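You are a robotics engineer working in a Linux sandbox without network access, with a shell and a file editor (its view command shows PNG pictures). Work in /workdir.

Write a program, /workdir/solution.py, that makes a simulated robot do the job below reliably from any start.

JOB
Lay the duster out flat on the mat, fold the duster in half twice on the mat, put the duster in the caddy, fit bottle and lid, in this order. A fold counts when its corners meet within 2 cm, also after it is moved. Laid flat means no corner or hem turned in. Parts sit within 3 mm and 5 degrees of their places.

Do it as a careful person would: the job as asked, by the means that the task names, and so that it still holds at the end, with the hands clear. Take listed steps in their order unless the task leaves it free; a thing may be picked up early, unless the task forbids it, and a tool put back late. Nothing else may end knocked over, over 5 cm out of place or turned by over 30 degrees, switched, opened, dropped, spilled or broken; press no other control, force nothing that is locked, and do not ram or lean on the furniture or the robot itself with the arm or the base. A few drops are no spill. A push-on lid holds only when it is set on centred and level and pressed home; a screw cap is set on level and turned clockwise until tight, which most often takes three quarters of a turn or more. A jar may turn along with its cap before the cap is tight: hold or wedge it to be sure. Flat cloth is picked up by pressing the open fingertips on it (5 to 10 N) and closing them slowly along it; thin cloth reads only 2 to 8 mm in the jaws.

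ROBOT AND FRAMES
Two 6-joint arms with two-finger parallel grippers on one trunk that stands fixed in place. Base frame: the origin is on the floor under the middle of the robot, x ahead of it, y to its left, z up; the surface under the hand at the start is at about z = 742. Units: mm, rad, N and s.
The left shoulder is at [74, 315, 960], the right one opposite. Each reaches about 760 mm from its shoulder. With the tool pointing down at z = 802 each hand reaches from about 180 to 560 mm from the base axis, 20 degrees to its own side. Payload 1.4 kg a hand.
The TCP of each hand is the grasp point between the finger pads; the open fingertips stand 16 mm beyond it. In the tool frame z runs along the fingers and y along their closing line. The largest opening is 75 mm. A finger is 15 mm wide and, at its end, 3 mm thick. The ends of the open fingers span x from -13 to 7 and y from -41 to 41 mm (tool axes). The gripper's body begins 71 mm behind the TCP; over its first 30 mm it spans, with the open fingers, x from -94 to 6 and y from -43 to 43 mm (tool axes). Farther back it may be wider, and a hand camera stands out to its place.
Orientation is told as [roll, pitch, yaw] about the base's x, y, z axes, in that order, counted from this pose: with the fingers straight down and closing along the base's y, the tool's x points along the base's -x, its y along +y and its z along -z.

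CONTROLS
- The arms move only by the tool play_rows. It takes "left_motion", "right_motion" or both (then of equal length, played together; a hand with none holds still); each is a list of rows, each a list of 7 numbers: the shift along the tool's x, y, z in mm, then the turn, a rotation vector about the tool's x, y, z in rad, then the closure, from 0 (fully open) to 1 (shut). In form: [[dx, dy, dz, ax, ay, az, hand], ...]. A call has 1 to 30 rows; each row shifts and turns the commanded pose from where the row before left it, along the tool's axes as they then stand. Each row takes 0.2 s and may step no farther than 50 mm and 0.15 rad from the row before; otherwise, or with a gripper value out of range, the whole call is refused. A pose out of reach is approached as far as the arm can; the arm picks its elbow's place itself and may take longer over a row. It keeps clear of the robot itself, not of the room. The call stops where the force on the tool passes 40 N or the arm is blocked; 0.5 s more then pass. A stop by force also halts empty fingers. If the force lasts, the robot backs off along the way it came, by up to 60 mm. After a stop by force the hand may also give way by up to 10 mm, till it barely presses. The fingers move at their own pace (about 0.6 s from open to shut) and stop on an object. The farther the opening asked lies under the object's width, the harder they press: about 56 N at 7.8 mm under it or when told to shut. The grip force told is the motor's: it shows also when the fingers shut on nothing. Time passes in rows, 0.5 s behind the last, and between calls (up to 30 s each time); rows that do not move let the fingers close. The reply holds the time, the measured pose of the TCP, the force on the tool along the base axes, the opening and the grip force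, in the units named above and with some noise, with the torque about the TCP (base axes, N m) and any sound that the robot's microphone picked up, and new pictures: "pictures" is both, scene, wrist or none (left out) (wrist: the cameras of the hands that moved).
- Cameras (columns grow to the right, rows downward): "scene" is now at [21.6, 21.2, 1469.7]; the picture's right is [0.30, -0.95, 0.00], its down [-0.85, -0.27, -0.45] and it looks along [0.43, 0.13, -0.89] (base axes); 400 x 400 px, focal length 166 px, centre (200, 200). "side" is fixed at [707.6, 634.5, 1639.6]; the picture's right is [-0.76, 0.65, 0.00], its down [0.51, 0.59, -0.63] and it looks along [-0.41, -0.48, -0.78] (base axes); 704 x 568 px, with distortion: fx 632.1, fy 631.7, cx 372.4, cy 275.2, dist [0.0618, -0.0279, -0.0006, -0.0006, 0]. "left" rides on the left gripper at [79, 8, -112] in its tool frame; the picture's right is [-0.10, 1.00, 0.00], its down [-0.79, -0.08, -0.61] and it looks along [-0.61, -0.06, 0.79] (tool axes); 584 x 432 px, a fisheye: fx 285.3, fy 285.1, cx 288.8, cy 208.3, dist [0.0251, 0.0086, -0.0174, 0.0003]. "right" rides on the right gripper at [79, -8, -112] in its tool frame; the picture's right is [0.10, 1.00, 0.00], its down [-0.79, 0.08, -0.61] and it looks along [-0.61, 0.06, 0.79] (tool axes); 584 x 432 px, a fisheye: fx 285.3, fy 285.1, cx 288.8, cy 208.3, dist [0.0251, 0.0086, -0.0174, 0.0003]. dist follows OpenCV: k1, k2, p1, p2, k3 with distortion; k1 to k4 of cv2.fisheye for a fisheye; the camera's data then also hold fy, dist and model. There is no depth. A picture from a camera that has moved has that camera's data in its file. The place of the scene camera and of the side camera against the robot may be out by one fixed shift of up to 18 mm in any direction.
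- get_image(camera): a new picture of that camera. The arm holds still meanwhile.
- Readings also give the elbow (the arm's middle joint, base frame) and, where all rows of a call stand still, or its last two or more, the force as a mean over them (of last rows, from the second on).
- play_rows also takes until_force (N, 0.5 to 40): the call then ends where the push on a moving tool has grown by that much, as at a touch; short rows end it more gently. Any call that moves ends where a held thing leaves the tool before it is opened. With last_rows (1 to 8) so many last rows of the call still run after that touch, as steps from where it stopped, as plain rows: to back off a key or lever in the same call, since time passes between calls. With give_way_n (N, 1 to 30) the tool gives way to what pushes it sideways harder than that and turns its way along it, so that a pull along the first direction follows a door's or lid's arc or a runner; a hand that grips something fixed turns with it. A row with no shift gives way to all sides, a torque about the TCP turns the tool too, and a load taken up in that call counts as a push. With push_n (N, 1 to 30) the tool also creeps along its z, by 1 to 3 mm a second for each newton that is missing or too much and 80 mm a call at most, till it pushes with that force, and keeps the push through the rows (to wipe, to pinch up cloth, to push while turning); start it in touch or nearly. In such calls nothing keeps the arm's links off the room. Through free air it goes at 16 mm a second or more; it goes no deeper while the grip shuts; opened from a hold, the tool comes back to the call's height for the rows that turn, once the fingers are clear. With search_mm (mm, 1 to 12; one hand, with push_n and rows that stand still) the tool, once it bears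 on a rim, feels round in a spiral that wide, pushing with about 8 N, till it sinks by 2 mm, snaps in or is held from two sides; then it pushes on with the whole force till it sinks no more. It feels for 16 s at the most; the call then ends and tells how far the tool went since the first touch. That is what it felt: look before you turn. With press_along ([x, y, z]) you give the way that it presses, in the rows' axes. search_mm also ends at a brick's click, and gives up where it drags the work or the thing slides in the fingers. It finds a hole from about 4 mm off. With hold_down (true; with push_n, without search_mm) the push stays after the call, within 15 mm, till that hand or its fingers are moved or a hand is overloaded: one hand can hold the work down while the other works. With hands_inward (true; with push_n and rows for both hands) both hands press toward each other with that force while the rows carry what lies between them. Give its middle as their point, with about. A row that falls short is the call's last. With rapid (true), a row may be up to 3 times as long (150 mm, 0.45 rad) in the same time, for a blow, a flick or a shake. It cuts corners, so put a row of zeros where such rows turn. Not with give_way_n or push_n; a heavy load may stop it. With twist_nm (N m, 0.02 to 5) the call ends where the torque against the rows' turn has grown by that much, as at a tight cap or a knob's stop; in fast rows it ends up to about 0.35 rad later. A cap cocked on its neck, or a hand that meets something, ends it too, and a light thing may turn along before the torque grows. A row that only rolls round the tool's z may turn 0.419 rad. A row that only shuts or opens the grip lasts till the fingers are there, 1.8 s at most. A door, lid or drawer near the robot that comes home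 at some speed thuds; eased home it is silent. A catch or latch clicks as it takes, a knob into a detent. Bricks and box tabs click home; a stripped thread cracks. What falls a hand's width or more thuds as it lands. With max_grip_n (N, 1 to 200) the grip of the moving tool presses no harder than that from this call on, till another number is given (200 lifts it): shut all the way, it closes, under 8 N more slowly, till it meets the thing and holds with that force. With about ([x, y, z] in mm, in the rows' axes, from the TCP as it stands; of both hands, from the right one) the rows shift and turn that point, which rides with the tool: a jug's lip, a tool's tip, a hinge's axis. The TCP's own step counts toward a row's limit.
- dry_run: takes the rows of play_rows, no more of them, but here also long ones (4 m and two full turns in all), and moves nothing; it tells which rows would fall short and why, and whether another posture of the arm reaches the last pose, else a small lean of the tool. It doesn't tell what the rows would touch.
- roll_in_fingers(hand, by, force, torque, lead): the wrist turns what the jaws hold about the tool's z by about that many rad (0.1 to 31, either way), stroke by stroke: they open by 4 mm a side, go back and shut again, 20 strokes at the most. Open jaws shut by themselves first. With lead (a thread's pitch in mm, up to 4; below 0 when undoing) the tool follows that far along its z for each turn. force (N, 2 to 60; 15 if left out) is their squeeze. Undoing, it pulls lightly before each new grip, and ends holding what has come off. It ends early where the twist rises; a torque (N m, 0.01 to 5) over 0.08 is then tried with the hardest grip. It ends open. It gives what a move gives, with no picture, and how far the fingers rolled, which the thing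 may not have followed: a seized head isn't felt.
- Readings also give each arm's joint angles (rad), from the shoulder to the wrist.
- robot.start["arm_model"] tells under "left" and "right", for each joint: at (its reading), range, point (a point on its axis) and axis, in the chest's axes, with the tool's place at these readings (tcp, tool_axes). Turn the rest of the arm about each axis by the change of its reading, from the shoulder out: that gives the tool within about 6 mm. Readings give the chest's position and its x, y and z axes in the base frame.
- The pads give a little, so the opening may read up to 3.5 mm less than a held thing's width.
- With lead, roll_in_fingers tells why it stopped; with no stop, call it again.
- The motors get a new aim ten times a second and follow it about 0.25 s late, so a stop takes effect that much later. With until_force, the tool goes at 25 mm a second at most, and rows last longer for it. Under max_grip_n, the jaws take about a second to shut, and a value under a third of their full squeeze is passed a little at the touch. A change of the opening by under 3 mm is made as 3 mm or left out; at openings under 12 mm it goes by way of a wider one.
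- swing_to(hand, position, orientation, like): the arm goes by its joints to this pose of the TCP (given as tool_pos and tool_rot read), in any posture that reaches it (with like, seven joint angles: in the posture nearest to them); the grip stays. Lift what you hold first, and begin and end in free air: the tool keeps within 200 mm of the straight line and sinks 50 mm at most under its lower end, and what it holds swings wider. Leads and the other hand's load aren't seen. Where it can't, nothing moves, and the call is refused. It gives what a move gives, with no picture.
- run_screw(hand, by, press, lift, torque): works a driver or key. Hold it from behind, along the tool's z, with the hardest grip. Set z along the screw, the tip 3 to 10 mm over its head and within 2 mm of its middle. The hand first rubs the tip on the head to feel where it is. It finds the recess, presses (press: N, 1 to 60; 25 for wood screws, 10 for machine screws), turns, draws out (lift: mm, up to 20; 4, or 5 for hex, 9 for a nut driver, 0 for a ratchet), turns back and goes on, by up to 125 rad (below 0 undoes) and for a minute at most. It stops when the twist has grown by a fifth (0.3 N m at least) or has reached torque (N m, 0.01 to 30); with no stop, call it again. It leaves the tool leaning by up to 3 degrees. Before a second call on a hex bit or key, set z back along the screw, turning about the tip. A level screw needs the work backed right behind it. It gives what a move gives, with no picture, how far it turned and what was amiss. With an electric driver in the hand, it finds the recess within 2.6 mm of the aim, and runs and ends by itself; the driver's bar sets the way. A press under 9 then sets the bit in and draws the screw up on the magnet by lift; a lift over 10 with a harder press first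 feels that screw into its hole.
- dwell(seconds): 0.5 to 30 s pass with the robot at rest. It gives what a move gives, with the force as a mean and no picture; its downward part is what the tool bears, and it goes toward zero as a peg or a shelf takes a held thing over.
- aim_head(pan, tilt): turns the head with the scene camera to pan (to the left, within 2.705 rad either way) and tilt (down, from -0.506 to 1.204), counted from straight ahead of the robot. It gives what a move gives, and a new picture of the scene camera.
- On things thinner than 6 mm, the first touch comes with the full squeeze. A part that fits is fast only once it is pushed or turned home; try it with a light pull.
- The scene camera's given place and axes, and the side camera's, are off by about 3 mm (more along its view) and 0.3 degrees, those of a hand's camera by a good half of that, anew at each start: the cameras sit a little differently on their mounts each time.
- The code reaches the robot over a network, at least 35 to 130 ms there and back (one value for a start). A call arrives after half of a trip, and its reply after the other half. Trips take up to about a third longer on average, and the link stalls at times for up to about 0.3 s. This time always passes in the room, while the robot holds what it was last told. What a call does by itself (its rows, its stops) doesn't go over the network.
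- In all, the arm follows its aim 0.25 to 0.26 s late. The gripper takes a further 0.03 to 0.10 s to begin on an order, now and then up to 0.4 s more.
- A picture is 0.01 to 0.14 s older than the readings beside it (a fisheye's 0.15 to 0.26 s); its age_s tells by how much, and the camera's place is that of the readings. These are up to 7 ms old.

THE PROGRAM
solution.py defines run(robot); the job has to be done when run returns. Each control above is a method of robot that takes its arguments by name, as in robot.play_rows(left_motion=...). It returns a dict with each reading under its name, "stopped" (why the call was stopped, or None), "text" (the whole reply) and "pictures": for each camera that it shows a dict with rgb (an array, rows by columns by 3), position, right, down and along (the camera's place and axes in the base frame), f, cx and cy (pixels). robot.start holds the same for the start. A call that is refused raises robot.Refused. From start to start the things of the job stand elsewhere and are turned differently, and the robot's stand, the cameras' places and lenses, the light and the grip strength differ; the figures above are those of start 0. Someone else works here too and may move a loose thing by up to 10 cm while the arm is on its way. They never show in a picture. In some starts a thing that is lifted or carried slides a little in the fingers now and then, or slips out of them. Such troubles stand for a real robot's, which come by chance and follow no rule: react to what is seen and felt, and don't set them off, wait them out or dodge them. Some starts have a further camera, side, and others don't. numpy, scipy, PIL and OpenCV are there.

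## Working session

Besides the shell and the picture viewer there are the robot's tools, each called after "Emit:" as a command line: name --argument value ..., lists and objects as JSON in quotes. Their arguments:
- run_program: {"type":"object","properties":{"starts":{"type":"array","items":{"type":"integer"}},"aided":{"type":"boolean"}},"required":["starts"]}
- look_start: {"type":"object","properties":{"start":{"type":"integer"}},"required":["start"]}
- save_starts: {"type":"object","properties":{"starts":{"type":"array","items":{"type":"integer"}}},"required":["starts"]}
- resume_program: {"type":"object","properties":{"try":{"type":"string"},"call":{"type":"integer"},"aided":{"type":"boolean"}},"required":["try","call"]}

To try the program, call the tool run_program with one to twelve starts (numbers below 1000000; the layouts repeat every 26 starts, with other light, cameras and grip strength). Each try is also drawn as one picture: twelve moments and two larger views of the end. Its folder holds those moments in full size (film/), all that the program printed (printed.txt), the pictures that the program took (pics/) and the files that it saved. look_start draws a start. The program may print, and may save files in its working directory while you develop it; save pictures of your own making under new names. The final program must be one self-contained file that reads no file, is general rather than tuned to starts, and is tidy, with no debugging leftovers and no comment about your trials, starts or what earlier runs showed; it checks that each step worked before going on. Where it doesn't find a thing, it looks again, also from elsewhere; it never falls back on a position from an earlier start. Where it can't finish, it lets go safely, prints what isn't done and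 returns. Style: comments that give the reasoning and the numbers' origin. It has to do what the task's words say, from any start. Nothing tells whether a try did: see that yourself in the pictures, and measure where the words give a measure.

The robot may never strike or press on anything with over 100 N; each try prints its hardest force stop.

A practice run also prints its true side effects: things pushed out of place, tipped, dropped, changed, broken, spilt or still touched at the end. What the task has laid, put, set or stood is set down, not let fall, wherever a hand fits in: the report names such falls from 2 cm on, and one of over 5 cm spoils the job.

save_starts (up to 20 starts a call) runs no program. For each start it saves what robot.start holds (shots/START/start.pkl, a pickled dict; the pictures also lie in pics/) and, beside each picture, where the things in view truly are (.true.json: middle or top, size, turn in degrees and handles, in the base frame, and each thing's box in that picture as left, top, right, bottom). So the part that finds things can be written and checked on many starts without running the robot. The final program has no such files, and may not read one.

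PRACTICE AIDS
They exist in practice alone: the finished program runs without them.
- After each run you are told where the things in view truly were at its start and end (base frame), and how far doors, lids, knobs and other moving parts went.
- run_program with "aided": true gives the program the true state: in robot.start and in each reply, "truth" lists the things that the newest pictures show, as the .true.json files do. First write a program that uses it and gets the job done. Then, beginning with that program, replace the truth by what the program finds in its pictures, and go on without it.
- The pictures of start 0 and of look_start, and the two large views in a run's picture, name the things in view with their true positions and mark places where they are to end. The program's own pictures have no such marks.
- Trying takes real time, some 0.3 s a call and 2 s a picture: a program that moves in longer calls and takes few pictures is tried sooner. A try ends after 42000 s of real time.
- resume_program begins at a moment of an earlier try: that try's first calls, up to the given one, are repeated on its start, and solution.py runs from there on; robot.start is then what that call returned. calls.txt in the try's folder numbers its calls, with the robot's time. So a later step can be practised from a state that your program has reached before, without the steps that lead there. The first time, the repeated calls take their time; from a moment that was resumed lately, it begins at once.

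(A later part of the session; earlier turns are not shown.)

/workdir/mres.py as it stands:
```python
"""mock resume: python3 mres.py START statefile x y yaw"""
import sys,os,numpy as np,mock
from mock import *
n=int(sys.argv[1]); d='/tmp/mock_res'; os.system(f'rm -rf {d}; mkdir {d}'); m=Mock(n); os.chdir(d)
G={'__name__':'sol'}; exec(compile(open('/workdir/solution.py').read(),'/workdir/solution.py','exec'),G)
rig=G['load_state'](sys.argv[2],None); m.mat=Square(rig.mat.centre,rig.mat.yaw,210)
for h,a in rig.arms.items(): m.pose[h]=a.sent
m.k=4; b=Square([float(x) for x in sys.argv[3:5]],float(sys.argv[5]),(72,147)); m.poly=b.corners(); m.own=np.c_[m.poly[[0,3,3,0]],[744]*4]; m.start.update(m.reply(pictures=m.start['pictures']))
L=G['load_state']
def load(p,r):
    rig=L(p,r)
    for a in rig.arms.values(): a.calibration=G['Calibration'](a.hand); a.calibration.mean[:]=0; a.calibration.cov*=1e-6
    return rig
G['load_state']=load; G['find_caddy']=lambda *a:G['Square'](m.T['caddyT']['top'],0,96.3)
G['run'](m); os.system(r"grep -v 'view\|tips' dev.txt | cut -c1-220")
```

```bash
cd /workdir; cat src/p07_pinching.py src/p11_main.py; cat e14.py | head -80; cat mres.py; cat e10.py
```

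```text
# ----------------------------------------------------------------------------
# Pinching the duster
# ----------------------------------------------------------------------------

PRESS = 6.0         # N; the task says 5 to 10
HELD = 0.9          # empty jaws read 0, one doubled layer about 1.6 mm
# Ways to pinch a corner, closing along one of its hems: how far the jaws' middle is along
# that hem and in from it, and their opening. The next is tried when one gets no hold.
PINCHES = [(25, 15, 42), (30, 17, 46), (39, 16, 44)]
PITCHES = sorted(np.arange(-0.5, 0.81, 0.1), key=abs)


def survey(rig, hands, square, distance=420):
    """Looks at the duster where it should be, and again from elsewhere if part of it is hidden; None if it is not on the mat."""
    duster, views = None, []
    for _ in range(3):
        views += look_at(rig, hands, spread_over(square, MAT_Z), distance, unlike=views)
        try:
            duster = Duster(views[-len(hands):], rig.mat.centre)
        except Failed:
            square, distance = rig.mat, 480
            continue
        if duster.unseen < 15 or len(hands) == 1:
            break
        square = Square(duster.centre, 0, np.abs(duster.border - duster.centre).max())
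    return duster


def stances_at(rig, hand, tips, yaws, pitches=PITCHES):
    """Ways to set both fingertips down at this place at about one of these yaws, as (cost, stance), the best first.

    Far places need the hand swung forward, which works only when it faces away from its shoulder."""
    found, home = [], bearing(hand, tips)
    wanted = wrap(np.array(yaws) - home)
    for yaw in {*np.clip(wanted[:, None] + (0, 0.2, -0.2, 0.45, -0.45, 0.8, -0.8), -1.8, 1.8).ravel()}:
        for pitch in pitches:
            # A swung hand stands on one edge of its fingers, which should be the one at this place.
            edge = at(5 * np.clip(pitch / 0.15, -1, 1) * along(home + yaw), 6 * abs(np.sin(pitch)))
            stance = Stance(tips + edge, home + yaw, pitch)
            pose = stance.leant(hand, 0)
            if (reaches(hand, *pose, spare=20) and reaches(hand, *stance.moved(25 * UP).leant(hand, 0))
                    and rig.room_gap(hand, inverse(hand, *pose)[0]) > 0):
                found.append((2.5 * np.abs(yaw - wanted).min() + 0.8 * abs(pitch), stance))
                break
    return sorted(found, key=lambda f: f[0])


class Grip:
    """A hand's way of pinching the duster by a spot of its outline.

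    The hand shifts by `draw` while the jaws shut, so that the finger on the
    side of the duster's body stays put and only the other one gathers cloth."""

    def __init__(self, spot, stance, bite, draw, cost, layers=0):
        self.spot, self.bite, self.cost = spot, bite, cost
        self.draw = float(draw @ left_of(along(stance.yaw)))
        # With one finger on the mat and one on so many layers, the hand is rolled to touch with both.
        self.step = 2.0 * layers * np.sign(self.draw)
        self.stance = Stance(stance.tips + layers * UP, stance.yaw, stance.pitch, np.arcsin(self.step / bite))

    def shift(self, stance):
        return at(self.draw * left_of(along(stance.yaw)), 0)

    def shut(self):
        return self.stance.moved(self.shift(self.stance))

    def over(self, height):
        """A swung hand comes down along its fingers."""
        return self.stance.moved(at(-max(self.stance.pitch, 0) * max(height - 12, 0) * along(self.stance.yaw), height))

    def approach(self):
        return self.over(75).moved(at(-12 * along(self.stance.yaw), 0))

    def overhang(self, way):
        """How far the spot lies beyond the shut jaws in this direction, as the cloth lay."""
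        return float((self.spot.tip - self.shut().tips)[:2] @ way)


def grips_at(rig, hand, spot, offset, closing, bite, drawn=False, cost=0.0, layers=0):
    """Grips at an offset from the spot that close along a direction, the best first."""
    tips = at(spot.tip[:2] + offset, MAT_Z)
    if any(box.distance(tips) < bite / 2 + 8 for box, _ in rig.room.values()):
        return []
    return [Grip(spot, stance, bite, drawn * bite / 2 * closing, cost + more, layers)
            for more, stance in stances_at(rig, hand, tips, heading(closing) + np.array([-0.5, 0.5]) * np.pi)]


def spot_grips(rig, hand, spot, style=0, toward=None):
    """Grips for a corner or a point of a hem, the best first; `toward` is the way to the other hand.

    The weave bends easily only along the hems, so the jaws close along one: if they can,
    across the way to the other hand, as the ridge in them would else run on as a long pleat."""
    reach, inset, bite = PINCHES[style]
    if not isinstance(spot, Corner):
        return grips_at(rig, hand, spot, -inset * spot.out, left_of(spot.out), bite)
    if spot.angle < 1.1:    # several layers rolled to a point
        return grips_at(rig, hand, spot, -32 * spot.out, left_of(spot.out), 45)
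    grips = []
    for way, run, side in zip(spot.ways, spot.runs, (1, -1)):
        offset = (reach + inset * max(1 / np.tan(spot.angle), 0)) * way + side * inset * left_of(way)
        cost = 0.6 * ramp(run, 70, 30) + (0 if toward is None else 2.5 * abs(way @ unit(toward)))
        grips += grips_at(rig, hand, spot, offset, way, bite, drawn=True, cost=cost)
    return sorted(grips, key=lambda grip: grip.cost)


def grips_gap(rig, grips):
    """The least clearance on the way down to these grips and while they shut."""
    return rig.stance_gap(*({hand: stage(grip) for hand, grip in grips.items()}
                            for stage in (Grip.approach, lambda grip: grip.stance, Grip.shut)))


def holding(rig):
    return [hand for hand, arm in rig.arms.items() if arm.grip and arm.closure == 1 and HELD < arm.width < 24]


def find_again(view, spot):
    """How far from where it was seen before a close look shows the spot; None if the duster is not there."""
    sighting, shifts = Sighting(view, spot.tip, 90), []
    if isinstance(spot, Corner):
        for other in sighting.corners:
            point, miss = meeting((spot.eye, other.eye), (spot.tip, other.tip))
            level = view.on_plane(view.project(other.tip), spot.tip[2])[0]
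            # Two looks from much the same side don't tell the height.
            crossed = norm(np.cross(unit(point - spot.eye), unit(point - other.eye))) > 0.35
            tip = point if crossed and miss < 5 and MAT_Z - 4 < point[2] < MAT_Z + 40 else level
            if other.out @ spot.out > 0.6 and norm(tip[:2] - spot.tip[:2]) < 24:
                shifts.append(at(tip - spot.tip, 0))
    elif not spot.raised:
        steps = np.arange(-20.0, 21.0)
        cells = sighting.cell(spot.tip[:2] + np.outer(steps, spot.out))
        cloth = sighting.cloth[cells]
        edges = np.flatnonzero(cloth[:-1] & ~cloth[1:] & ~sighting.blind[cells][1:])
        shifts = [at(steps[edge] * spot.out, 0) for edge in edges]
    if shifts:
        return min(shifts, key=norm)
    inner, outer = (sighting.cell(spot.tip[:2] + np.outer(reach, spot.out)) for reach in ((-14, -32), (22, 45)))
    return np.zeros(3) if (sighting.cloth | sighting.hidden)[inner].any() and not sighting.cloth[outer].all() else None


def pinch(rig, grips, force=PRESS, lift=30):
    """Pinches up the duster with {hand: grip}, and tells which hands got hold of it.

    Someone may have moved it while the arm was on its way, so each hand looks again from close by."""
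    for hand, grip in grips.items():
        rig.arms[hand].closure, rig.arms[hand].grip = 1 - grip.bite / OPENING, grip
    rig.swing({hand: grip.approach() for hand, grip in grips.items()}, still=3)
    shifts = {hand: find_again(rig.look(hand), grip.spot) if grip.spot else np.zeros(3) for hand, grip in grips.items()}
    if any(shift is None for shift in shifts.values()):
        raise Failed("the duster is no longer where it was")

    def over(height):
        return {hand: grip.over(height).moved(shifts[hand]) for hand, grip in grips.items()}

    rig.line((over(40), 25), (over(12), 14), still=1)
    rig.settle(grips, tries=1)
    rig.line((over(2), 10))
    rig.press(grips, force)
    dev_pinch(rig, grips, shifts) #DEV
    rig.rub({hand: grip.shift(grip.stance) for hand, grip in grips.items()}, dict.fromkeys(grips, 0.0), force, 6, still=2)
    rig.line((rig.shifted(grips, 10 * UP), 8), (rig.shifted(grips, lift * UP), 15))
    say('lifted', [rig.arms[h].width for h in grips]) #DEV
    missed = [hand for hand in grips if hand not in holding(rig)]
    if missed:  # a mere wisp of cloth must not be dragged off
        rig.grip(dict.fromkeys(missed, 30))
    return [hand for hand in grips if hand not in missed]


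def take_hold(rig, grips):
    """Pinches; a hand that misses tries the other ways of pinching its spot."""
    pinch(rig, grips)
    for hand, grip in grips.items():
        for style in range(1, len(PINCHES)):
            if hand in holding(rig):
                break
            # Like the first in yaw, as the way on was planned with that.
            choices = [g for g in spot_grips(rig, hand, grip.spot, style) if grips_gap(rig, {hand: g}) > 0]
            if choices:
                pinch(rig, {hand: min(choices, key=lambda g: g.cost + abs(wrap(g.stance.yaw - grip.stance.yaw)))})
    return holding(rig)


def let_go(rig, hands, wider=22):
    """Opens on the mat as the pinch closed, and further, which smooths its ridge out again; then rises."""
    arms = {hand: rig.arms[hand] for hand in hands}
    widths = {hand: min(arm.grip.bite + wider, OPENING) for hand, arm in arms.items()}
    rig.press(hands, 2.5)
    rig.rub({hand: -arm.grip.shift(arm.stance) * widths[hand] / arm.grip.bite for hand, arm in arms.items()}, widths, 2.5, 7)
    rise(rig, hands)


def rise(rig, hands):
    for hand in hands:
        rig.arms[hand].grip = None
    rig.line((rig.shifted(hands, 20 * UP), 10), (rig.shifted(hands, 100 * UP), 40))


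class TwoHands:
    """Both hands on the duster, to be moved and turned as one."""

    def __init__(self, stances):
        self.stances = stances
        left, right = stances["left"].tips, stances["right"].tips
        self.width, self.middle, self.line = norm(left - right), (left + right)[:2] / 2, heading(left - right)

    def yaw(self, hand, place, twist):
        """The hand's yaw, counted from its bearing, when it has turned along with the duster."""
        stance = self.stances[hand]
        home = bearing(hand, stance.tips)
        return wrap(stance.yaw - home) + twist + home - bearing(hand, place)

    def over(self, middle, height, twist, width):
        places = {hand: middle + side * along(self.line + twist) * width / 2 for hand, side in SIDE.items()}
        return {hand: Stance(at(place, MAT_Z + height), bearing(hand, place) + np.clip(self.yaw(hand, place, twist), -1.8, 1.8))
                for hand, place in places.items()}


def set_down(rig):
    """Lowers whatever the hands still hold of the duster, well inside the mat's edges, and lets go."""
    hands = holding(rig)
    if hands:
        middle = np.mean([rig.arms[hand].stance.tips for hand in hands], axis=0)
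        shift = at(rig.floor.nearest(middle, 130) - middle[:2], 0)
        # From over the caddy it must first clear the rim, hanging at full length.
        up = max(1020 - middle[2], 0) * UP if rig.floor.outside(middle) > 20 else 0 * UP
        rig.line((rig.shifted(hands, up), 30), (rig.shifted(hands, up + shift), 30),
                 ({hand: s.raised_to(MAT_Z + 8) for hand, s in rig.shifted(hands, shift).items()}, 20))
        let_go(rig, hands, 0)


def retreat(rig):
    """After a knock or a failed step: lets go, and gets both hands up and away."""
    for attempt in range(4):
        try:
            if attempt < 2:
                set_down(rig)
            rig.grip(dict.fromkeys(SIDE, 55), still=2, max_grip_n=200)
            for arm in rig.arms.values():
                arm.grip = None
            low = [hand for hand, arm in rig.arms.items() if arm.stance.tips[2] < 850]
            if low and (attempt % 2 or rig.arms_gap({}) > -5):
                rig.follow([{hand: backed(rig.arms[hand].goal, distance) for hand in low} for distance in (25, 70)])
            park(rig, SIDE)
            return
        except Failed as failure:
            print("while backing off:", failure)
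            say('FAILED retreat', failure) #DEV


def run(robot):
    rig = Rig(robot)
    calibrate(rig)
    take_stock(rig)
    stow_duster(rig)
    for part in (Bottle, Lid):
        fit_part(rig, part)
    park(rig, SIDE)
def claim():
    for n in range(99):
        try: os.mkdir('/workdir/q/%d' % n); return n
        except FileExistsError: pass
def resumed(robot, path):
    rig = load_state(path, robot); rig.take(robot.start); DEV['rig'] = rig; DEV['t'] = robot.start['t']; DEV['limit'] = DEV['t']+170; DEV['excess'] = DEV['stray'] = 20
    DEV['side'] = not os.getcwd().startswith('/tmp/mock'); return rig
def fold_two(rig, strip, V):
    cl = 'left' if strip.axes[0][1] > 0 else 'right'; op = OTHER[cl]; A, B = rig.arms[cl], rig.arms[op]
    w = strip.axes[0]; u = -strip.axes[1]*np.sign(strip.axes[1][0])*V['far']; P0 = strip.centre-strip.half[1]*u-strip.half[0]*w; W = 2*strip.half[0]
    place = lambda s, l, z: at(P0+s*u+l*w, MAT_Z+z)
    ids = np.argsort(own(rig)[:, :2] @ u)
    def tell(label, hands=(), side=True):
        dev_look(rig, hands, 'tent' if side else 'near'); loc = lambda c: np.c_[(c[..., :2]-P0) @ u, (c[..., :2]-P0) @ w, c[..., 2]-MAT_Z].round().astype(int).tolist()
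        say('AT', label, 'moving', ids[:2].tolist(), loc(own(rig)[ids[:2]]), 'static', loc(own(rig)[ids[2:]]), 'A', loc(A.tips()[None]), 'B', loc(B.tips()[None]), 'w', A.width, B.width, 'max', gaps(rig).max())
    diag, over = unit(u+w), unit(u-w)
    B.closure = 1-V['bite']/OPENING; watch = Stance(place(-25, -25, 85), heading(diag), .6)
    if V['A'] == 'lip':
        st = stances_at(rig, cl, place(17, W-8, 7), [heading(u), heading(-u)])[0][1]; A.closure = 1-40/OPENING; A.grip = g = Grip(None, st, 40, np.zeros(2), 0)
        rig.swing({cl: g.over(40), op: watch}, still=1); rig.look(cl); rig.line(({cl: g.over(0)}, 12), still=1); rig.settle([cl], tries=2); tell('down', [cl], False)
        rig.rub({cl: np.zeros(3)}, {cl: 0.}, 0, 5, still=2)
    else:
        st = stances_at(rig, cl, place(V['Ain'], W-12, 0), [heading(-w)], [.6])[0][1]; g = Grip(None, st, V['Abite'], np.zeros(2), 0)
        rig.swing({op: watch, cl: g.approach()}); pinch(rig, {cl: g}, lift=12)
    if cl not in holding(rig): say('no hold', A.width); return
    base = A.stance.raised_to(MAT_Z)
    for s, h in V['lifts']:
        rig.line(({cl: base.moved(at(s*over, h))}, 14), still=2); tell('lift %d %d' % (s, h), [op])
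    P = own(rig)[ids[:2]].mean(0); hem = unit(A.tips()+10*UP-P); yaw = heading(hem); down = unit(hem*hem[2]-UP)
    tips = P+V['from']*hem+V['deep']*down; tips[2] = max(tips[2], MAT_Z+8); st = Stance(tips, yaw, V['pitch']); B.grip = g = Grip(None, st, V['bite'], np.zeros(2), 0)
    say('gapB', rig.stance_gap({op: st}), 'slope', float(np.arcsin(hem[2])))
< truncated lines 290-362 >
...) if grips_gap(rig, {hand: g}) > 0]
    if not gs: say('no stance', V['kind']); return None
    g = gs[0] if 'twist' not in V else min(gs, key=lambda g: g.cost + 2*max(abs(wrap(g.stance.yaw+V['twist'])-.1)-1.6, 0))
    got = pinch(rig, {hand: g}, V['force'], lift=45); w = rig.arms[hand].width
    c1 = snap(rig, hand, 'held'); loc = lambda c: np.c_[(c[:, :2]-spot.tip[:2]) @ out, (c[:, :2]-spot.tip[:2]) @ inward, c[:, 2]-MAT_Z]
    ok = bool(got) and (c1[ids, 2] > MAT_Z+28).all()
    txt = ['TRIAL', len(ids), json.dumps({k: v for k, v in V.items() if k != 'pitches'}), 'pitch %.1f' % g.stance.pitch, 'ids', list(map(int, ids)), 'OK' if ok else 'BAD', 'w', w, 'before', loc(c0).round().astype(int).tolist(), 'held', loc(c1[ids]).round().astype(int).tolist()]
    if ok and keep_hold: say(*txt); return True
    if got:
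        rig.line(({hand: Stance(g.shut().tips+(3+len(ids)/2)*UP*(not V['press']), g.stance.yaw, g.stance.pitch)}, 10), still=1); release(rig, [hand], V['press'])
    else: rise(rig, [hand])
    say(*txt, 'after', loc(snap(rig, hand, 'after')[ids]).round().astype(int).tolist())
    return bool(ok) and not keep_hold
def look_fold(rig, centre, way, half):
    d = survey(rig, SIDE, Square(centre, 0, half), 360); box = d.rectangle(way); dev_fold(rig, d, box, box.outside(d.border)); return d, box
def end_ids(rig, strip, end):
    return np.argsort(-end*(own(rig)[:, :2] @ strip.axes[1]))[:2]
def strip_trials(rig, strip, rng, n):
    hand = 'right' if strip.axes[0][1] > 0 else 'left'; park(rig, [OTHER[hand]]); res = []
    for k in range(n):
        ends = [(norm(np.diff(own(rig)[end_ids(rig, strip, e)], axis=0)), e) for e in (1, -1)]
        good = [e for gap_, e in ends if gap_ < 16]
        if not good: break
        e = good[(k//2) % len(good)]
        V = variant(rng, 2); V['pitches'] = [.5] if V['kind'] in 'ES' and rng.random() < .55 else PITCHES
        r = trial(rig, hand, end_ids(rig, strip, e), e*strip.axes[1], strip.axes[0], V)
        if r is None: V['pitches'] = PITCHES; r = trial(rig, hand, end_ids(rig, strip, e), e*strip.axes[1], strip.axes[0], V)
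        res.append((V, r))
    return res
def corner_near(duster, place, out):
    near = [c for c in duster.corners if norm(c.tip[:2]-place) < 22 and c.out @ out > .7]
    return min(near, key=lambda c: norm(c.tip[:2]-place)) if near else Spot(place, out)
class Doubling:
    def __init__(s, rig, grips, way, end, length):
        s.rig, s.way, s.end, s.length = rig, way, end, length
        s.base = {h: Stance(g.shut().tips, g.stance.yaw, g.stance.pitch) for h, g in grips.items()}
        s.hem = np.mean([g.tip[:2] for g in grips.values()], axis=0); s.depth = DUSTER-length
    def at(s, place, height):
        return {h: st.moved(at(place+s.depth*s.way-s.hem, 0)).raised_to(MAT_Z+height).eased(h) for h, st in s.base.items()}
    def out(s):
        first, L = s.hem-s.depth*s.way, s.length
        return [(s.at(first-15*s.way, 110), 20), (s.at((first+s.end+60*s.way)/2-10*s.way, 215), 26), (s.at(s.end+65*s.way, L+22), 26), (s.at(s.end-20*s.way, L-35), 22),
                (s.at(s.end-205*s.way, L-148), 22), (s.at(s.end-165*s.way, L-160), 14)]
    def back(s, end):
        R = s.length-DUSTER/2
        return [(s.at(end+(-DUSTER/2+a*R)*s.way, b*R+6), st) for a, b, st in ((.35, .74, 16), (.71, .5, 14), (.92, .2, 10), (1, 0, 6))]
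    def cost(s):
        cost = 0
        for st, _ in s.out()[2:5]+s.back(s.end)[-1:]:
            leans = [x.lean(h) for h, x in st.items()]
            if None in leans or min(body_gap(h, inverse(h, *x.leant(h, l))[0]) for (h, x), l in zip(st.items(), leans)) < 0: return np.inf
            cost += sum(leans)*(1 if st['left'].tips[2] < 800 else .3)+max(-s.rig.stance_gap(st), 0)/10+sum(abs(wrap(x.yaw-s.base[h].yaw)) for h, x in st.items())
        return cost
def plan_doubling(rig, duster, strip, V, Vc, quiet=False):
    closed = 'left' if strip.axes[0][1] > 0 else 'right'; op = OTHER[closed]; best = np.inf, None, None
    for e in (1, -1):
        out = e*strip.axes[1]
        spots = {h: (corner_near(duster, strip.place((sd*strip.half[0], e*strip.half[1])), unit(out+sd*strip.axes[0])), -sd*strip.axes[0]) for h, sd in ((closed, 1), (op, -1))}
        for po, pc in sorted(product((.2, .35, .5, .65), (.35, .5, .65, .8)), key=lambda p: 1.4*p[0]+p[1]):
            gs = {h: stack_grips(rig, h, spots[h][0], out, spots[h][1], v, [p], True)[:1] for h, v, p in ((op, V, po), (closed, Vc, pc))}
            if not all(gs.values()): continue
            gs = {h: g[0] for h, g in gs.items()}
            if grips_gap(rig, gs) < 4: continue
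            length = DUSTER-np.mean([g.overhang(out) if g.spot else (g.tip-g.shut().tips)[:2] @ out for g in gs.values()])
            for wish in product((350, 390, 430), (-40, 10, 60)):
                ext = 74*np.abs(left_of(out))+100*np.abs(out)
                d = Doubling(rig, gs, out, rig.floor.nearest(wish, ext+14)+74*out, length)
                best = min(best, (sum(g.cost for g in gs.values())+d.cost()+.001*norm(d.end-74*out-(400, -20)), gs, d), key=lambda b: b[0])
            break
    if best[1] is None: raise Failed('no plan for doubling')
    if not quiet: say('DOUBLING cost', float(best[0]), 'way', best[2].way*100, 'end', best[2].end, 'length', float(best[2].length), 'pitches', [g.stance.pitch for g in best[1].values()], 'open', op)
    return best[1], best[2], op
def double(rig, duster, strip, V, Vc, first):
    grips, d, op = plan_doubling(rig, duster, strip, V, Vc); e = np.sign(d.way @ strip.axes[1]); ids = end_ids(rig, strip, e); far = end_ids(rig, strip, -e); c0 = own(rig)
    if first:
        got = pinch(rig, {OTHER[op]: grips[OTHER[op]]}, V['force'], lift=first)
        got += pinch(rig, {op: grips[op]}, V['force'], lift=40)
    else: got = pinch(rig, grips, V['force'], lift=40)
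    c1 = snap(rig, op, 'held'); ok = len(got) == 2 and (c1[ids, 2] > MAT_Z+24).all()
    say('PAIR', json.dumps(V), Vc['kind'], 'first', first, 'ids', ids.tolist(), 'OK' if ok else 'BAD', 'w', [rig.arms[h].width for h in (op, OTHER[op])], 'gap0', norm(np.diff(c0[ids], axis=0)), 'held', (c1[ids]-at(grips[op].tip, MAT_Z)).round().tolist())
    if not ok:
        if got: rig.line(({h: d.base[h].moved(4*UP) for h in got}, 10), still=1); release(rig, got, 0)
        rise(rig, SIDE); return None
    legs = d.out(); rig.line(*legs[:3], still=1); dev_look(rig, [], 'draped')
    if len(holding(rig)) < 2: raise Failed('slipped')
    rig.line(*legs[3:], still=3)
    views = [rig.look(h) for h in SIDE]; dev_look(rig, [], 'tent')
    side = grips[op].tip[:2]-d.hem; want = d.end+side; true = own(rig)[far, :2].mean(0); seen = []
    for v in views:
        cs = [c for c in Sighting(v, want, 110).corners if c.out @ unit(d.way+unit(side)) > .75 and norm(c.tip[:2]-want) < 60]
        seen += [c.tip[:2] for c in sorted(cs, key=lambda c: norm(c.tip[:2]-want))[:1]]
    say('TAIL true-want', np.array([(true-want) @ d.way, (true-want) @ unit(side)]), 'pair', (own(rig)[far]-at(true, MAT_Z)).round().tolist(), 'seen-true', [(x-true).round().tolist() for x in seen])
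    rig.line(*d.back(true-side), still=1); rig.settle(SIDE, tries=2); dev_look(rig, [op], 'laid')
    release(rig, SIDE, 0)
    c = snap(rig, op, 'after'); say('DOUBLED', np.c_[(c[:, :2]-true) @ d.way, (c[:, :2]-true) @ unit(side), c[:, 2]-MAT_Z][[*ids, *far]].round().tolist(), 'max', gaps(rig).max())
    return true-side-74*d.way, d.way
class NoCorners: corners = []
def fold_options(rig, choices, slants):
    plans = []
    for slant in slants:
        extent = DUSTER / 2 * np.abs([np.sin(slant), np.cos(slant)]) + DUSTER / 4 * np.abs([np.cos(slant), np.sin(slant)])
        for wish in ((410, 10), (410, 70), (445, 10), (445, 70)):
            centre = rig.floor.nearest(wish, extent + 12)
            for left, right, side in product(choices["left"], choices["right"], (-1, 1)):
                drape = Drape(rig, {"left": left.stance, "right": right.stance}, centre, rig.floor.yaw + slant, side)
                plans.append((left.cost+right.cost+drape.cost()+1.5*abs(abs(slant)-1.57)+.3*(drape.way[1] < 0), {"left": left, "right": right}, drape))
    best = np.inf, None, None; V = dict(kind='E', depth=48, inset=12, step=2.4, keep=0, drawn=1, force=6.)
    for cost, grips, drape in sorted(plans, key=lambda p: p[0])[:12]:
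        if cost+.7 > best[0]: break
        try: g, d, _ = plan_doubling(rig, NoCorners, Square(drape.centre, heading(drape.way), (72, 147)), V, dict(V, inset=14), True)
        except Failed: continue
        best = min(best, (cost+sum(x.cost for x in g.values())+d.cost(), grips, drape), key=lambda b: b[0])
    return best[1:] if best[1] else min(plans, key=lambda p: p[0])[1:]
def plan_first_fold(rig, box):
    choices = {}
    for hand, side in SIDE.items():
        spot = Spot(box.place((0, side * box.half[1])), side * box.axes[1])
        grips = grips_at(rig, hand, spot, -15 * spot.out, box.axes[0], FOLD_BITE)
        choices[hand] = [next(g for g in grips if np.sign(g.stance.yaw) == way) for way in {np.sign(g.stance.yaw) for g in grips}]
    if not all(choices.values()): raise Failed('hems out of reach')
    return fold_options(rig, choices, (1.0, 1.15, 1.3, 1.45, -1.25, -1.4))
def redrape(rig, duster, strip):
    grips = {}
    for h, e in zip(SIDE, (1, -1) if strip.axes[1][1] > 0 else (-1, 1)):
        grips[h] = grips_at(rig, h, Spot(strip.place((strip.half[0], e*strip.half[1])), e*strip.axes[1], raised=True), -15*e*strip.axes[1]-17*strip.axes[0], strip.axes[0], 44)[0]
    if grips_gap(rig, grips) < -5: raise Failed('no room for redrape')
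    if len(pinch(rig, grips)) < 2: raise Failed('no hold for redrape')
    st = {h: a.stance for h, a in rig.arms.items()}; slant = TwoHands(st).line-np.pi/2
    d = Drape(rig, st, rig.floor.nearest(strip.centre, 160), slant, np.sign(along(slant) @ strip.axes[0])); d.perform(); return d
def carry(rig, way, lead, twist):
    hand, caddy = 'right', rig.caddy; st = rig.arms[hand].stance; g = rig.arms[hand].grip
    end = caddy.centre+(104-(g.tip-g.shut().tips)[:2] @ lead)*way+np.zeros(2)
    run = unit(way+.25*min([*caddy.axes, *-caddy.axes], key=lambda a: a[1]))
    def over(back, z):
        p = end-back*run; return {hand: Stance(at(p, z), wrist_yaw(hand, p, st.yaw+twist))}
    rig.line((over(290, 800), 16), (over(215, 828), 16), still=1); dev_look(rig, [], 'carried')
    if hand not in holding(rig): raise Failed('slipped')
    rig.line((over(90, 828), 16), still=1); dev_look(rig, [], 'carried')
    rig.line((over(35, 800), 14), (over(0, 754), 10), still=1); dev_look(rig, [hand], 'inside')
    rig.rub({hand: -g.shift(rig.arms[hand].stance)*.7}, {hand: .7*g.bite}, 0, 5); rig.arms[hand].grip = None
    rig.line((rig.shifted([hand], 25*UP), 8), (rig.shifted([hand], 120*UP), 20))
def run(robot):
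    global json; import json
    robot = Spy(robot); rig = Rig(robot); DEV['limit'] = 760; i = DEV['var'] % 12; rng = np.random.default_rng(DEV['var']); DEV['excess'] = DEV['stray'] = 20
    try:
        calibrate(rig); DEV['rig'] = rig; take_stock(rig); opener = Opener(rig); work = work_square(rig); stage = 'open'; tested = i % 2; res = []; tries = 0
        for _ in range(80):
            try:
                if stage == 'open':
                    duster = survey(rig, SIDE, Square(work.centre, work.yaw, work.half+30))
                    if duster is None or rig.mat.outside(duster.centre) > 0: fetch(rig); continue
                    dev_round(rig, duster)
                    if opener.is_done(duster) or (DEV['t'] > 330 and duster.spread > .955):
                        drape = fold_once(rig, duster); drape.perform(); stage = 'strip'; centre, way = drape.centre, drape.way; opener = Opener(rig)
                    else: opener.step(duster)
                elif stage == 'strip':
                    duster, strip = look_fold(rig, centre, way, 175); centre, way = strip.centre, strip.axes[0]; save_state(rig, '1_%d' % DEV['calls'])
                    eg = [norm(np.diff(own(rig)[end_ids(rig, strip, e)], axis=0)) for e in (1, -1)]
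                    if not .42 < duster.spread < .58 or max(eg) > 60: stage = 'open'
                    elif max(eg) > 17 and tries >= 0: tries = -1; drape = redrape(rig, duster, strip); centre, way = drape.centre, drape.way
                    elif not tested or (tries >= 4 and tries % 3 == 1): tested = 1; tries = max(tries, 0)+(tries > 0); res += strip_trials(rig, strip, rng, 8)
                    else:
                        good = [V for V, r in res if r and V['kind'] in 'ES']
                        V = dict(good[rng.integers(len(good))]) if good and tries < 2 else variant(rng, 2, 'EEES') if tries > 0 else dict(kind='ES'[i == 5 or i == 11], depth=[48, 24][i == 5 or i == 11], inset=12, step=2.4, keep=0, drawn=1, force=6.)
                        V.pop('pitches', 0); V['drawn'] = 1; tries = max(tries, 0)+1
                        Vc = dict(V, kind='T', inset=12) if V['kind'] == 'S' or (i//2+tries) % 2 else dict(V, inset=14)
                        r = double(rig, duster, strip, V, Vc, first=25*(rng.random() < .25))
                        if r: centre, way = r; stage = 'packet'
                elif stage == 'packet':
                    duster, box = look_fold(rig, centre, way, 110); centre = box.centre; save_state(rig, '2_%d' % DEV['calls'])
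                    if gaps(rig).max() > 50: stage = 'open'; continue
                    park(rig, ['left']); locate_caddy(rig); c = own(rig)[:, :2].mean(0)
                    ax = [a*np.sign(a @ (c-box.centre)) for a in box.axes]; lead = unit(ax[0]+ax[1])
                    ways = [unit(sx*rig.caddy.axes[0]+sy*rig.caddy.axes[1]) for sx in (1, -1) for sy in (1, -1)]; ways = [w for w in ways if w[1] < 0]
                    def wcost(w):
                        x = rig.caddy.centre[0]-200*w[0]*.8
                        return abs(wrap(heading(w)-heading(lead)))+max(x-520, 290-x, 0)/40
                    cway = min(ways, key=wcost); twist = wrap(heading(cway)-heading(lead))
                    for k in range(5):
                        V = variant(rng, 4, 'EESSLD'); V['pitches'] = PITCHES; V['twist'] = round(twist, 2)
                        if trial(rig, 'right', np.arange(4), ax[0], -ax[1], V, keep_hold=True):
                            carry(rig, cway, lead, twist); lies_in_caddy(rig, box.axes[0]); say('DONE duster', gaps(rig).max()); stage = 'parts'; break
                        if gaps(rig).max() > 45: break
                else:
                    for part in (Bottle, Lid): fit_part(rig, part); say('DONE', part.name)
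                    break
            except Failed as e:
                say('FAILED', e); retreat(rig)
                if stage == 'parts': break
                if stage == 'strip': tries += 1
            except (IndexError, AttributeError, TypeError, ValueError):
                import traceback; say('CRASH', traceback.format_exc()); retreat(rig); stage = 'open'
    except TimeUp: say('TIME UP')
```

```bash
cd /workdir; cat mres.py; wc mock.py; cat src/p08_opening.py
```

```text
"""mock resume: python3 mres.py START statefile x y yaw"""
import sys,os,numpy as np,mock
from mock import *
n=int(sys.argv[1]); d='/tmp/mock_res'; os.system(f'rm -rf {d}; mkdir {d}'); m=Mock(n); os.chdir(d)
G={'__name__':'sol'}; exec(compile(open('/workdir/solution.py').read(),'/workdir/solution.py','exec'),G)
rig=G['load_state'](sys.argv[2],None); m.mat=Square(rig.mat.centre,rig.mat.yaw,210)
for h,a in rig.arms.items(): m.pose[h]=a.sent
m.k=4; b=Square([float(x) for x in sys.argv[3:5]],float(sys.argv[5]),(72,147)); m.poly=b.corners(); m.own=np.c_[m.poly[[0,3,3,0]],[744]*4]; m.start.update(m.reply(pictures=m.start['pictures']))
L=G['load_state']
def load(p,r):
    rig=L(p,r)
    for a in rig.arms.values(): a.calibration=G['Calibration'](a.hand); a.calibration.mean[:]=0; a.calibration.cov*=1e-6
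    return rig
G['load_state']=load; G['find_caddy']=lambda *a:G['Square'](m.T['caddyT']['top'],0,96.3)
G['run'](m); os.system(r"grep -v 'view\|tips' dev.txt | cut -c1-220")
 104  409 7671 mock.py


# ----------------------------------------------------------------------------
# Opening the duster out
# ----------------------------------------------------------------------------

def work_square(rig):
    """Where the duster is laid out: well on the mat, and as near both arms as that allows."""
    return Square(rig.floor.nearest((410, 0), DUSTER / 2 + 22), rig.floor.yaw, DUSTER / 2)


def shake(rig, hands):
    """Flaps the hanging duster to and fro; folds that only friction keeps fall open."""
    beats = [(-35, 70), (35, 0), (-35, 70), (35, 0), (-35, 70), (0, 0)]
    rig.follow([poses_of(rig.shifted(hands, at(ahead * rig.floor.axes[0], up))) for ahead, up in np.repeat(beats, 2, axis=0)],
               still=4, rapid=True)


def draw_out(rig, hand):
    """Lifts the duster by one hand and trails it across the mat, ending low and still holding it."""
    floor, stance = rig.floor, rig.arms[hand].stance
    near, wide = max(floor.local(np.array([310.0, 0.0]))[0], -150), SIDE[hand] * (floor.half[1] - 30)
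    start, end, middle = floor.place((near + 150, -wide)), floor.place((near, wide)), work_square(rig).centre
    park(rig, [OTHER[hand]])

    def over(place, height, yaw, most=1.8, pitch=0.0):
        return {hand: Stance(at(place, MAT_Z + height), wrist_yaw(hand, place, yaw, most), pitch)}

    # It is lifted over the middle of the mat, where a slip does no harm. Its diagonal is 417 mm.
    rig.line((over((stance.tips[:2] + middle) / 2, max(200, stance.tips[2] - MAT_Z), stance.yaw), 35), (over(middle, 425, stance.yaw, 0.8), 40))
    if hand in holding(rig):
        shake(rig, [hand])
        back = heading(start - end)
        rig.line((over(start, 425, back, 0.3), 40), still=1)
        # At the end the hand leans away from the duster, to make room for the other.
        rig.line((over(start + 100 * unit(end - start), 385, back, 0.5), 30), (over(end, 70, back, 1.0, 0.6), 30))


class Spreading(TwoHands):
    """The way in which both hands, from these stances, lift the duster, stretch it and lay it down.

    `overhang` tells how far the held hem is beyond each hand's jaws."""

    TOP = DUSTER + 20

    def __init__(self, rig, stances, body, grips=None):
        super().__init__(stances)
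        self.rig, self.floor = rig, rig.floor
        self.twist = wrap(self.floor.yaw + np.pi / 2 - self.line)
        # The held hem is drawn away from the robot or toward it, whichever keeps the same
        # face up: turning the duster over would twist the corners in the jaws.
        self.way = 1 if cross2(along(self.line), body - self.middle) > -25 else -1
        self.overhang = dict.fromkeys(SIDE, 20.0)
        if grips:
            out = -self.way * left_of(unit((grips["left"].spot.tip - grips["right"].spot.tip)[:2]))
            self.overhang = {hand: np.clip(grip.overhang(out), 10, 62) for hand, grip in grips.items()}
        beyond = np.mean([*self.overhang.values()])
        # Along the mat: the duster ends 22 mm inside its edge, or where the hands can still stand upright.
        # A run of 400 mm drags the free hem 100 mm, as far as the arms' reach and the leaflet allow.
        origin = self.floor.local(np.zeros(2))[0]
        edge = self.floor.half[0] - 22
        self.end = self.way * np.clip(self.way * (origin + 395) + 130, DUSTER - edge - beyond, edge - beyond)
        self.start = np.clip(self.end - 400 * self.way, origin + 200, min(MAT_HALF + 15, origin + 720))
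        self.hang = np.clip(self.start, origin + 300, origin + 480)
        self.length = DUSTER - beyond

    def over(self, middle, height, twist, width):
        """Hands that are near each other lean apart."""
        inward = -0.6 * ramp(width, 280, 170) * along(self.line + twist)
        return {hand: stance.swung(SIDE[hand] * inward) for hand, stance in super().over(middle, height, twist, width).items()}

    def hold_at(self, ahead, height, width):
        """The hold so far along the mat; a wide one moves toward the mat's middle."""
        play = max(self.floor.half[1] - 30 - max(width, DUSTER) / 2, 0)
        middle = self.floor.place((ahead, np.clip(self.floor.local(np.zeros(2))[1], -play, play)))
        return self.over(middle, height, self.twist, width)

    def lift(self):
        width = max(self.width - 12, min(self.width, 220), 160)
        top = self.hold_at(self.hang, self.TOP, width)
        centre = (top["left"].tips + top["right"].tips)[:2] / 2
        return [(self.over(self.middle + (centre - self.middle) * share, height, share * self.twist, width), 35)
                for share, height in ((0.1, 120), (0.4, 220), (0.8, 290))] + [(top, 35)]

    def landing(self, width):
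        """The stances at the end, and how far the hands must turn against the duster to have them."""
        ends, cost = self.hold_at(self.end, 3, width), 0.0
        for hand, stance in ends.items():
            stance = stance.moved(at(self.way * (DUSTER - self.length - self.overhang[hand]) * self.floor.axes[0], 0))
            found = stances_at(self.rig, hand, stance.tips, [stance.yaw], [stance.pitch] if width < 220 else PITCHES)
            ends[hand] = found[0][1] if found else stance
            cost += abs(wrap(ends[hand].yaw - bearing(hand, stance.tips)) - self.yaw(hand, stance.tips, self.twist)) + (not found)
        if self.rig.stance_gap(ends) < 0:
            return self.hold_at(self.end, 5, width), cost + 1
        return ends, cost

    def is_clear(self):
        return all(self.rig.stance_gap(stances) > -8 for stances in straight(self.stances, self.lift()))

    def stretch(self):
        """Parts the hands until the soft arms stay behind their command, and tells the width.

        While it is less than a hem's, they pull harder: a fold may be all that holds."""
        arms = self.rig.arms
        width = norm(arms["left"].stance.tips - arms["right"].stance.tips)
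        while width < DUSTER * np.sqrt(2) and len(holding(self.rig)) == 2:
            width += 22
            self.rig.line((self.hold_at(self.hang, self.TOP, width), 12), still=1)
            reached = norm(arms["left"].tips() - arms["right"].tips())
            if width - reached > (13 if reached > 245 else 32):
                return max(reached - (4 if reached > 245 else 10), 150)
        return width

    def run(self):
        """Ends on the mat, still holding, and tells how wide the hold is."""
        rig, way = self.rig, self.way
        rig.line(*self.lift())
        width = self.stretch()
        if len(holding(rig)) < 2:
            return 0
        ends, cost = self.landing(width)
        back, out = at(-way * self.floor.axes[0], 0), at(self.floor.axes[1], 0)
        flap = max(DUSTER - self.length - 21, 20)    # what hangs over in front, beyond the top of the pinched loop
        say('lay way', way, 'start', float(self.start), 'end', float(self.end), 'twist', self.twist, 'width', width, 'overhang', np.array([*self.overhang.values()]), 'cost', float(cost)) #DEV

        def near_end(behind, height, inward=0.0):
            return {hand: s.moved(behind * back + height * UP - inward * SIDE[hand] * out) for hand, s in ends.items()}

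        # The free hem meets the mat while the hands move on, so it trails instead of curling under.
        # For the same reason the hands back up as the held hem comes down.
        rig.line((self.hold_at(self.start, self.length + 20, width), 30),
                 (self.hold_at(self.start + 120 * way, self.length - 45, width), 26),
                 (near_end(0, flap + 22), 30), (near_end(0, flap - 6), 10), (near_end(0.8 * flap, 2, 2), 6))
        return width


def best_pair(rig, duster, least, pinched):
    """Grips for both hands on what is most likely one hem, or None if no pair is worth `least`.

    Once the duster lies fairly open, only a hem of full length has both its corners free. The
    corners that were `pinched` last are better left to hang and trail, which smooths them."""
    pairs, fairly_open = [], ramp(duster.spread, 0.55, 0.7)
    for i, a in enumerate(duster.corners[:5]):
        for b in duster.corners[i + 1:9]:
            length = norm(a.tip - b.tip)
            worth = a.quality * (0.35 + 0.65 * ramp(b.quality, 0, 0.8))
            worth *= 0.3 + 0.7 * ramp(duster.bulge(a.tip, b.tip), 30, 12)
            worth *= 0.15 + 0.85 * ramp(length, 170 + 65 * fairly_open, 265 + 18 * fairly_open) * ramp(length, 330, 307)
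            worth *= (1 - 0.15 * fairly_open) ** sum(norm(c.tip[:2] - place[:2]) < 75 for c in (a, b) for place in pinched)
            if worth > least and 200 < length < 370:
                pairs += [(worth, a, b), (worth, b, a)]
    best = least, None
    for worth, left, right in sorted(pairs, key=lambda p: -p[0]):
        if worth <= best[0] or left.tip[1] < right.tip[1] - 110:
            continue
        choices = [{"left": a, "right": b} for a in spot_grips(rig, "left", left, toward=(right.tip - left.tip)[:2])[:7]
                   for b in spot_grips(rig, "right", right, toward=(left.tip - right.tip)[:2])[:7]]
        for grips in sorted(choices, key=lambda grips: grips["left"].cost + grips["right"].cost)[:18]:
            spreading = Spreading(rig, {hand: grip.shut() for hand, grip in grips.items()}, duster.centre, grips)
            value = worth * np.exp(-0.1 * (grips["left"].cost + grips["right"].cost) - 0.06 * abs(spreading.twist))
            if value > best[0]:
                value *= np.exp(-0.25 * spreading.landing(260)[1])
            if value > best[0] and grips_gap(rig, grips) > 0 and spreading.is_clear():
                best = value, grips
    say('pair', best[0], least) #DEV
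    return best[1]


def best_first_grip(rig, duster, hem):
    """One hand's grip on the likeliest corner, or on its longer hem; the hand on the mat's side trails it out more easily."""
    best = 0.0, None
    for corner in duster.corners[:6]:
        longer = int(np.argmax(corner.runs))
        spot = corner.hem_spot(longer, min(corner.runs[longer] - 25, 110)) if hem and corner.runs[longer] > 75 else corner
        for hand in SIDE:
            for grip in spot_grips(rig, hand, spot)[:1]:
                value = corner.quality * np.exp(-0.25 * grip.cost + SIDE[hand] * (rig.mat.centre[1] - 40) / 500)
                best = max(best, (value, {hand: grip}), key=lambda b: b[0])
    return best[1]


def best_second_grip(rig, hand, duster):
    """The free hand's grip on the trailed-out duster: the held corner's neighbour, if that shows.

    The opposite corner would give two stacked triangles, so a point on one of its hems is taken instead.
    If the duster is still a lump, its far end will do, as the stretch opens it."""
    held, best = rig.arms[OTHER[hand]].stance, (0.0, None)
    end = duster.border[np.argmax(np.linalg.norm(duster.border - held.tips[:2], axis=1))]
    spots = [(0.03, Spot(end, unit(end - held.tips[:2]), duster.eye))]
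    for corner in duster.corners[:8]:
        length = norm(corner.tip - held.tips)
        if length > 335:
            spots.append((0.15 * corner.quality, corner))
            spots += [(corner.quality * (0.3 + 0.6 * ramp(run, 75, 155)), corner.hem_spot(hem, min(run - 25, 130)))
                      for hem, run in enumerate(corner.runs) if run >= 75]
        elif length > 130:
            neighbour = ramp(length, 215, 245) * ramp(length, 305, 280)
            spots.append((corner.quality * (0.2 + 0.4 * ramp(length, 130, 205) + 1.6 * neighbour), corner))
    for worth, spot in sorted(spots, key=lambda s: -s[0]):
        for grip in spot_grips(rig, hand, spot)[:8] if worth > best[0] else []:
            spreading = Spreading(rig, {hand: grip.shut(), OTHER[hand]: held}, duster.centre)
            if grips_gap(rig, {hand: grip}) > 0 and spreading.is_clear():
                best = max(best, (worth * np.exp(-0.15 * grip.cost), {hand: grip}), key=lambda b: b[0])
                break
    say('second', best[0], [(round(float(w), 2), int(norm(s.tip - held.tips))) for w, s in spots]) #DEV
    return best[1]


def fetch(rig):
    """Finds the duster in the caddy or anywhere on the table, and trails it back onto the mat."""
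    def finder(view, place):
        try:
            duster = Duster([view], place.centre, 230)
        except Failed:
            return None
        return duster if rig.mat.local(duster.centre)[0] < MAT_HALF else None   # the leaflet shows a duster too

    duster = search(rig, "duster", finder, [Square(rig.caddy.centre, 0, 150)] + table_places(rig, -1))
    others = [box for name, (box, _) in rig.room.items() if name not in ("caddy", "lid")]
    contour = duster.border.astype(np.float32)

    def worth(place):
        """Well inside its outline, and clear of the caddy's walls and the other things."""
        clear = min(abs(rig.caddy.outside(place)), *(box.distance(place) for box in others))
        return min(cv2.pointPolygonTest(contour, place, True), 30) + min(clear, 55) - 0.02 * norm(place - duster.centre)

    place = np.array(max(product(*np.linspace(contour.min(0), contour.max(0), 21).T), key=worth), float)
    hand = "left" if place[1] > 0 else "right"
    park(rig, [OTHER[hand]])
    grip = Grip(None, Stance(at(place, MAT_Z + 3), bearing(hand, place)), 44, np.zeros(2), 0)
    if pinch(rig, {hand: grip}):
        rig.line(({hand: rig.arms[hand].stance.raised_to(MAT_Z + 380)}, 30))
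        draw_out(rig, hand)
        set_down(rig)


def spread_once(rig, duster, stuck, pinched):
    """One round of opening the duster out. Every round tends to free more of its hem and corners."""
    best = duster.corners[0].quality if duster.corners else 0
    least = max(best * (0.2 - 0.17 * ramp(duster.spread, 0.4, 0.8)), 0.02)
    grips = None if stuck else best_pair(rig, duster, least, pinched)
    if grips is None:
        grips = best_first_grip(rig, duster, hem=stuck % 2 == 0 and stuck > 0)
        if grips is None:
            raise Failed("no corner of the duster is in reach")
        park(rig, [hand for hand in SIDE if hand not in grips])
    if len(take_hold(rig, grips)) == 1:
        draw_out(rig, holding(rig)[0])
    for last in (False, False, True):
        if len(holding(rig)) == 1:
            free, grips = OTHER[holding(rig)[0]], None
            duster = survey(rig, [free], Square(work_square(rig).place((-20, 30 * SIDE[free])), 0, 150), 380)
            second = duster and best_second_grip(rig, free, duster)
            if second:
                take_hold(rig, second)
        if len(holding(rig)) < 2:
            break
        width = Spreading(rig, {hand: arm.stance for hand, arm in rig.arms.items()}, duster.centre, grips).run()
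        if len(holding(rig)) < 2:
            break
        if last or width < DUSTER + 20:
            let_go(rig, SIDE)
            break
        # Held wider than a hem, it lies as two stacked triangles, and their tip is next to both held corners.
        free = min(SIDE, key=lambda hand: getattr(rig.arms[hand].grip.spot, "quality", 0) - (rig.arms[hand].width > 2.9))
        say('diagonal', width, 'free', free) #DEV
        let_go(rig, [free])
        rig.line(({OTHER[free]: rig.arms[OTHER[free]].stance.moved(15 * UP).swung(-0.3 * SIDE[OTHER[free]] * rig.floor.axes[1])}, 10))
    # With one hand left on it, it is trailed out and set down rather than dropped.
    for hand in holding(rig):
        if rig.arms[hand].stance.tips[2] > MAT_Z + 100:
            draw_out(rig, hand)
    set_down(rig)


class Hem:
    """One of the four sides of a duster that lies roughly square, from its outline's farthest points."""

    def __init__(self, duster, tips, index):
        a, b, c, d = np.roll(tips, -index, axis=0)
        self.ends, self.way, self.lack = (a, b), unit(b - a), DUSTER - norm(b - a)
        self.out, self.bulge = -left_of(self.way), duster.bulge(a, b)
        self.slack = DUSTER - (norm(c - b) + norm(a - d)) / 2   # what the duster lacks behind this hem


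def hems_of(duster, mat):
    tips = duster.tips(duster.rectangle(mat.axes[0]))
    return [Hem(duster, tips, index) for index in range(4)]


def iron(rig, hem, outward):
    """Shut fingertips press on both corners of a hem, drag it outward and then pull it taut.

    That draws out ridges and pleats, and makes none of its own, as a pinch would."""
    ends = [(end + 15 * side * hem.way - 13 * hem.out, -side * hem.way) for end, side in zip(hem.ends, (1, -1))]
    outward = np.clip(rig.floor.room(hem.ends, hem.out) - 16, 0, outward)
    # It is also drawn sideways if an end is off the mat, or would be once it is taut.
    rooms = [rig.floor.room(hem.ends, apart) - 12 - np.clip(hem.lack, 0, 70) / 2 for _, apart in ends]
    aside = (np.clip(-rooms[0], 0, max(rooms[1], 0)) - np.clip(-rooms[1], 0, max(rooms[0], 0))) * hem.way
    best = np.inf, None, None
    for order in (dict(zip(SIDE, ends)), dict(zip(SIDE, ends[::-1]))):
        legs = [{hand: outward * hem.out + aside + 5 * apart for hand, (_, apart) in order.items()},
                {hand: 6 * hem.out + (14 + np.clip(hem.lack, 0, 70) / 2) * apart for hand, (_, apart) in order.items()}]
        found = [stances_at(rig, hand, at(place, MAT_Z + 2), bearing(hand, place) + np.array([0, 1.3, -1.3]))[:4]
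                 for hand, (place, _) in order.items()]
        for (cost_left, left), (cost_right, right) in product(*found):
            starts = rig.kept_apart({"left": left, "right": right})
            cost = cost_left + cost_right + 2 * norm(starts["left"].pointing() - left.pointing())
            steps = [{hand: s.moved(at(sum(leg[hand] for leg in legs[:done]) + np.zeros(2), height)) for hand, s in starts.items()}
                     for done, height in ((0, 60), (0, 0), (1, 0), (2, 0))]
            if cost < best[0] and rig.stance_gap(*steps) > -3:
                best = cost, starts, legs
    cost, starts, legs = best
    say('IRON', *hem.ends, 'lack', hem.lack, 'bulge', hem.bulge, 'slack', float(hem.slack), 'outward', float(outward), 'aside', aside, 'cost', float(cost)) #DEV
    if starts is None:
        return False
    for arm in rig.arms.values():
        arm.closure = 1.0
    rig.swing({hand: s.moved(60 * UP) for hand, s in starts.items()})
    rig.line(({hand: s.moved(12 * UP) for hand, s in starts.items()}, 20), still=1)
    rig.settle(SIDE, tries=1)
    rig.line((starts, 10))
    rig.press(SIDE, 4)
    rig.slide(legs, 4)
    rise(rig, SIDE)
    return True


class Opener:
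    """Chooses the next step toward a flat duster, and remembers what has been tried."""

    def __init__(self, rig):
        self.rig = rig
        self.before, self.stuck = 0.0, 0
        self.pinched, self.ironed = [], []     # where the hands last held it; the ways it has been ironed since

    def hems_to_iron(self, duster):
        """The hem that was held comes first, as the slack lies there; then the worst of the others."""
        hems = hems_of(duster, self.rig.mat)
        if duster.spread < 0.7 or max(max(hem.lack, 1.5 * hem.bulge) for hem in hems) > 95 or len(self.ironed) >= 4:
            return
        for hem in hems:
            hem.done = sum(hem.out @ way > 0.7 for way in self.ironed)
            hem.held = bool(self.pinched) and hem.out @ unit(np.mean(self.pinched, axis=0)[:2] - duster.centre) > 0.7
            hem.off = 8 - self.rig.floor.room(duster.border, -hem.out)
        for hem in hems:
            if hem.held and not hem.done and max(hem.slack, hem.lack, hem.bulge) > 7:
                yield hem, max(hem.slack + 12, hem.off + 10, 15)
        for hem in sorted(hems, key=lambda hem: -hem.lack - hem.bulge):
            if not hem.done and (hem.lack > 9 or hem.bulge > 7 or hem.off > 4 or self.rig.mat.outside(np.array(hem.ends)).max() > -3):
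                yield hem, max(hem.bulge + 8, hem.off + 10)

    def is_done(self, duster):
        """A corner or hem that is turned in shortens a side or bends it by 20 mm or more; less than that are ripples.

        Those are ironed out too, as long as that promises to help."""
        hems, mat = hems_of(duster, self.rig.mat), self.rig.mat
        say('flat?', 'lack', np.array([h.lack for h in hems]), 'bulge', np.array([h.bulge for h in hems]), 'out', float(mat.outside(duster.border).max()), 'yaw', heading(hems[0].way)) #DEV
        ripples = 11 if len(self.ironed) < 2 and any(self.hems_to_iron(duster)) else 17
        return (not duster.unseen and duster.spread > 0.965 and mat.outside(duster.border).max() < 0
                and all(max(hem.lack, 1.3 * hem.bulge) < ripples for hem in hems))

    def step(self, duster):
        for hem, outward in self.hems_to_iron(duster):
            self.ironed.append(hem.out)
            if iron(self.rig, hem, outward):
                return
        # A round that opened nothing would only repeat itself: two layers were pinched as one.
        failed = duster.spread < min(self.before + 0.03, 0.62) or (abs(duster.spread - self.before) < 0.004 and duster.spread < 0.9)
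        self.stuck, self.before, self.ironed = self.stuck + failed, 0.0 if failed else duster.spread, []
        spread_once(self.rig, duster, self.stuck * failed, self.pinched)
        self.pinched = [arm.tips() for arm in self.rig.arms.values()]
```

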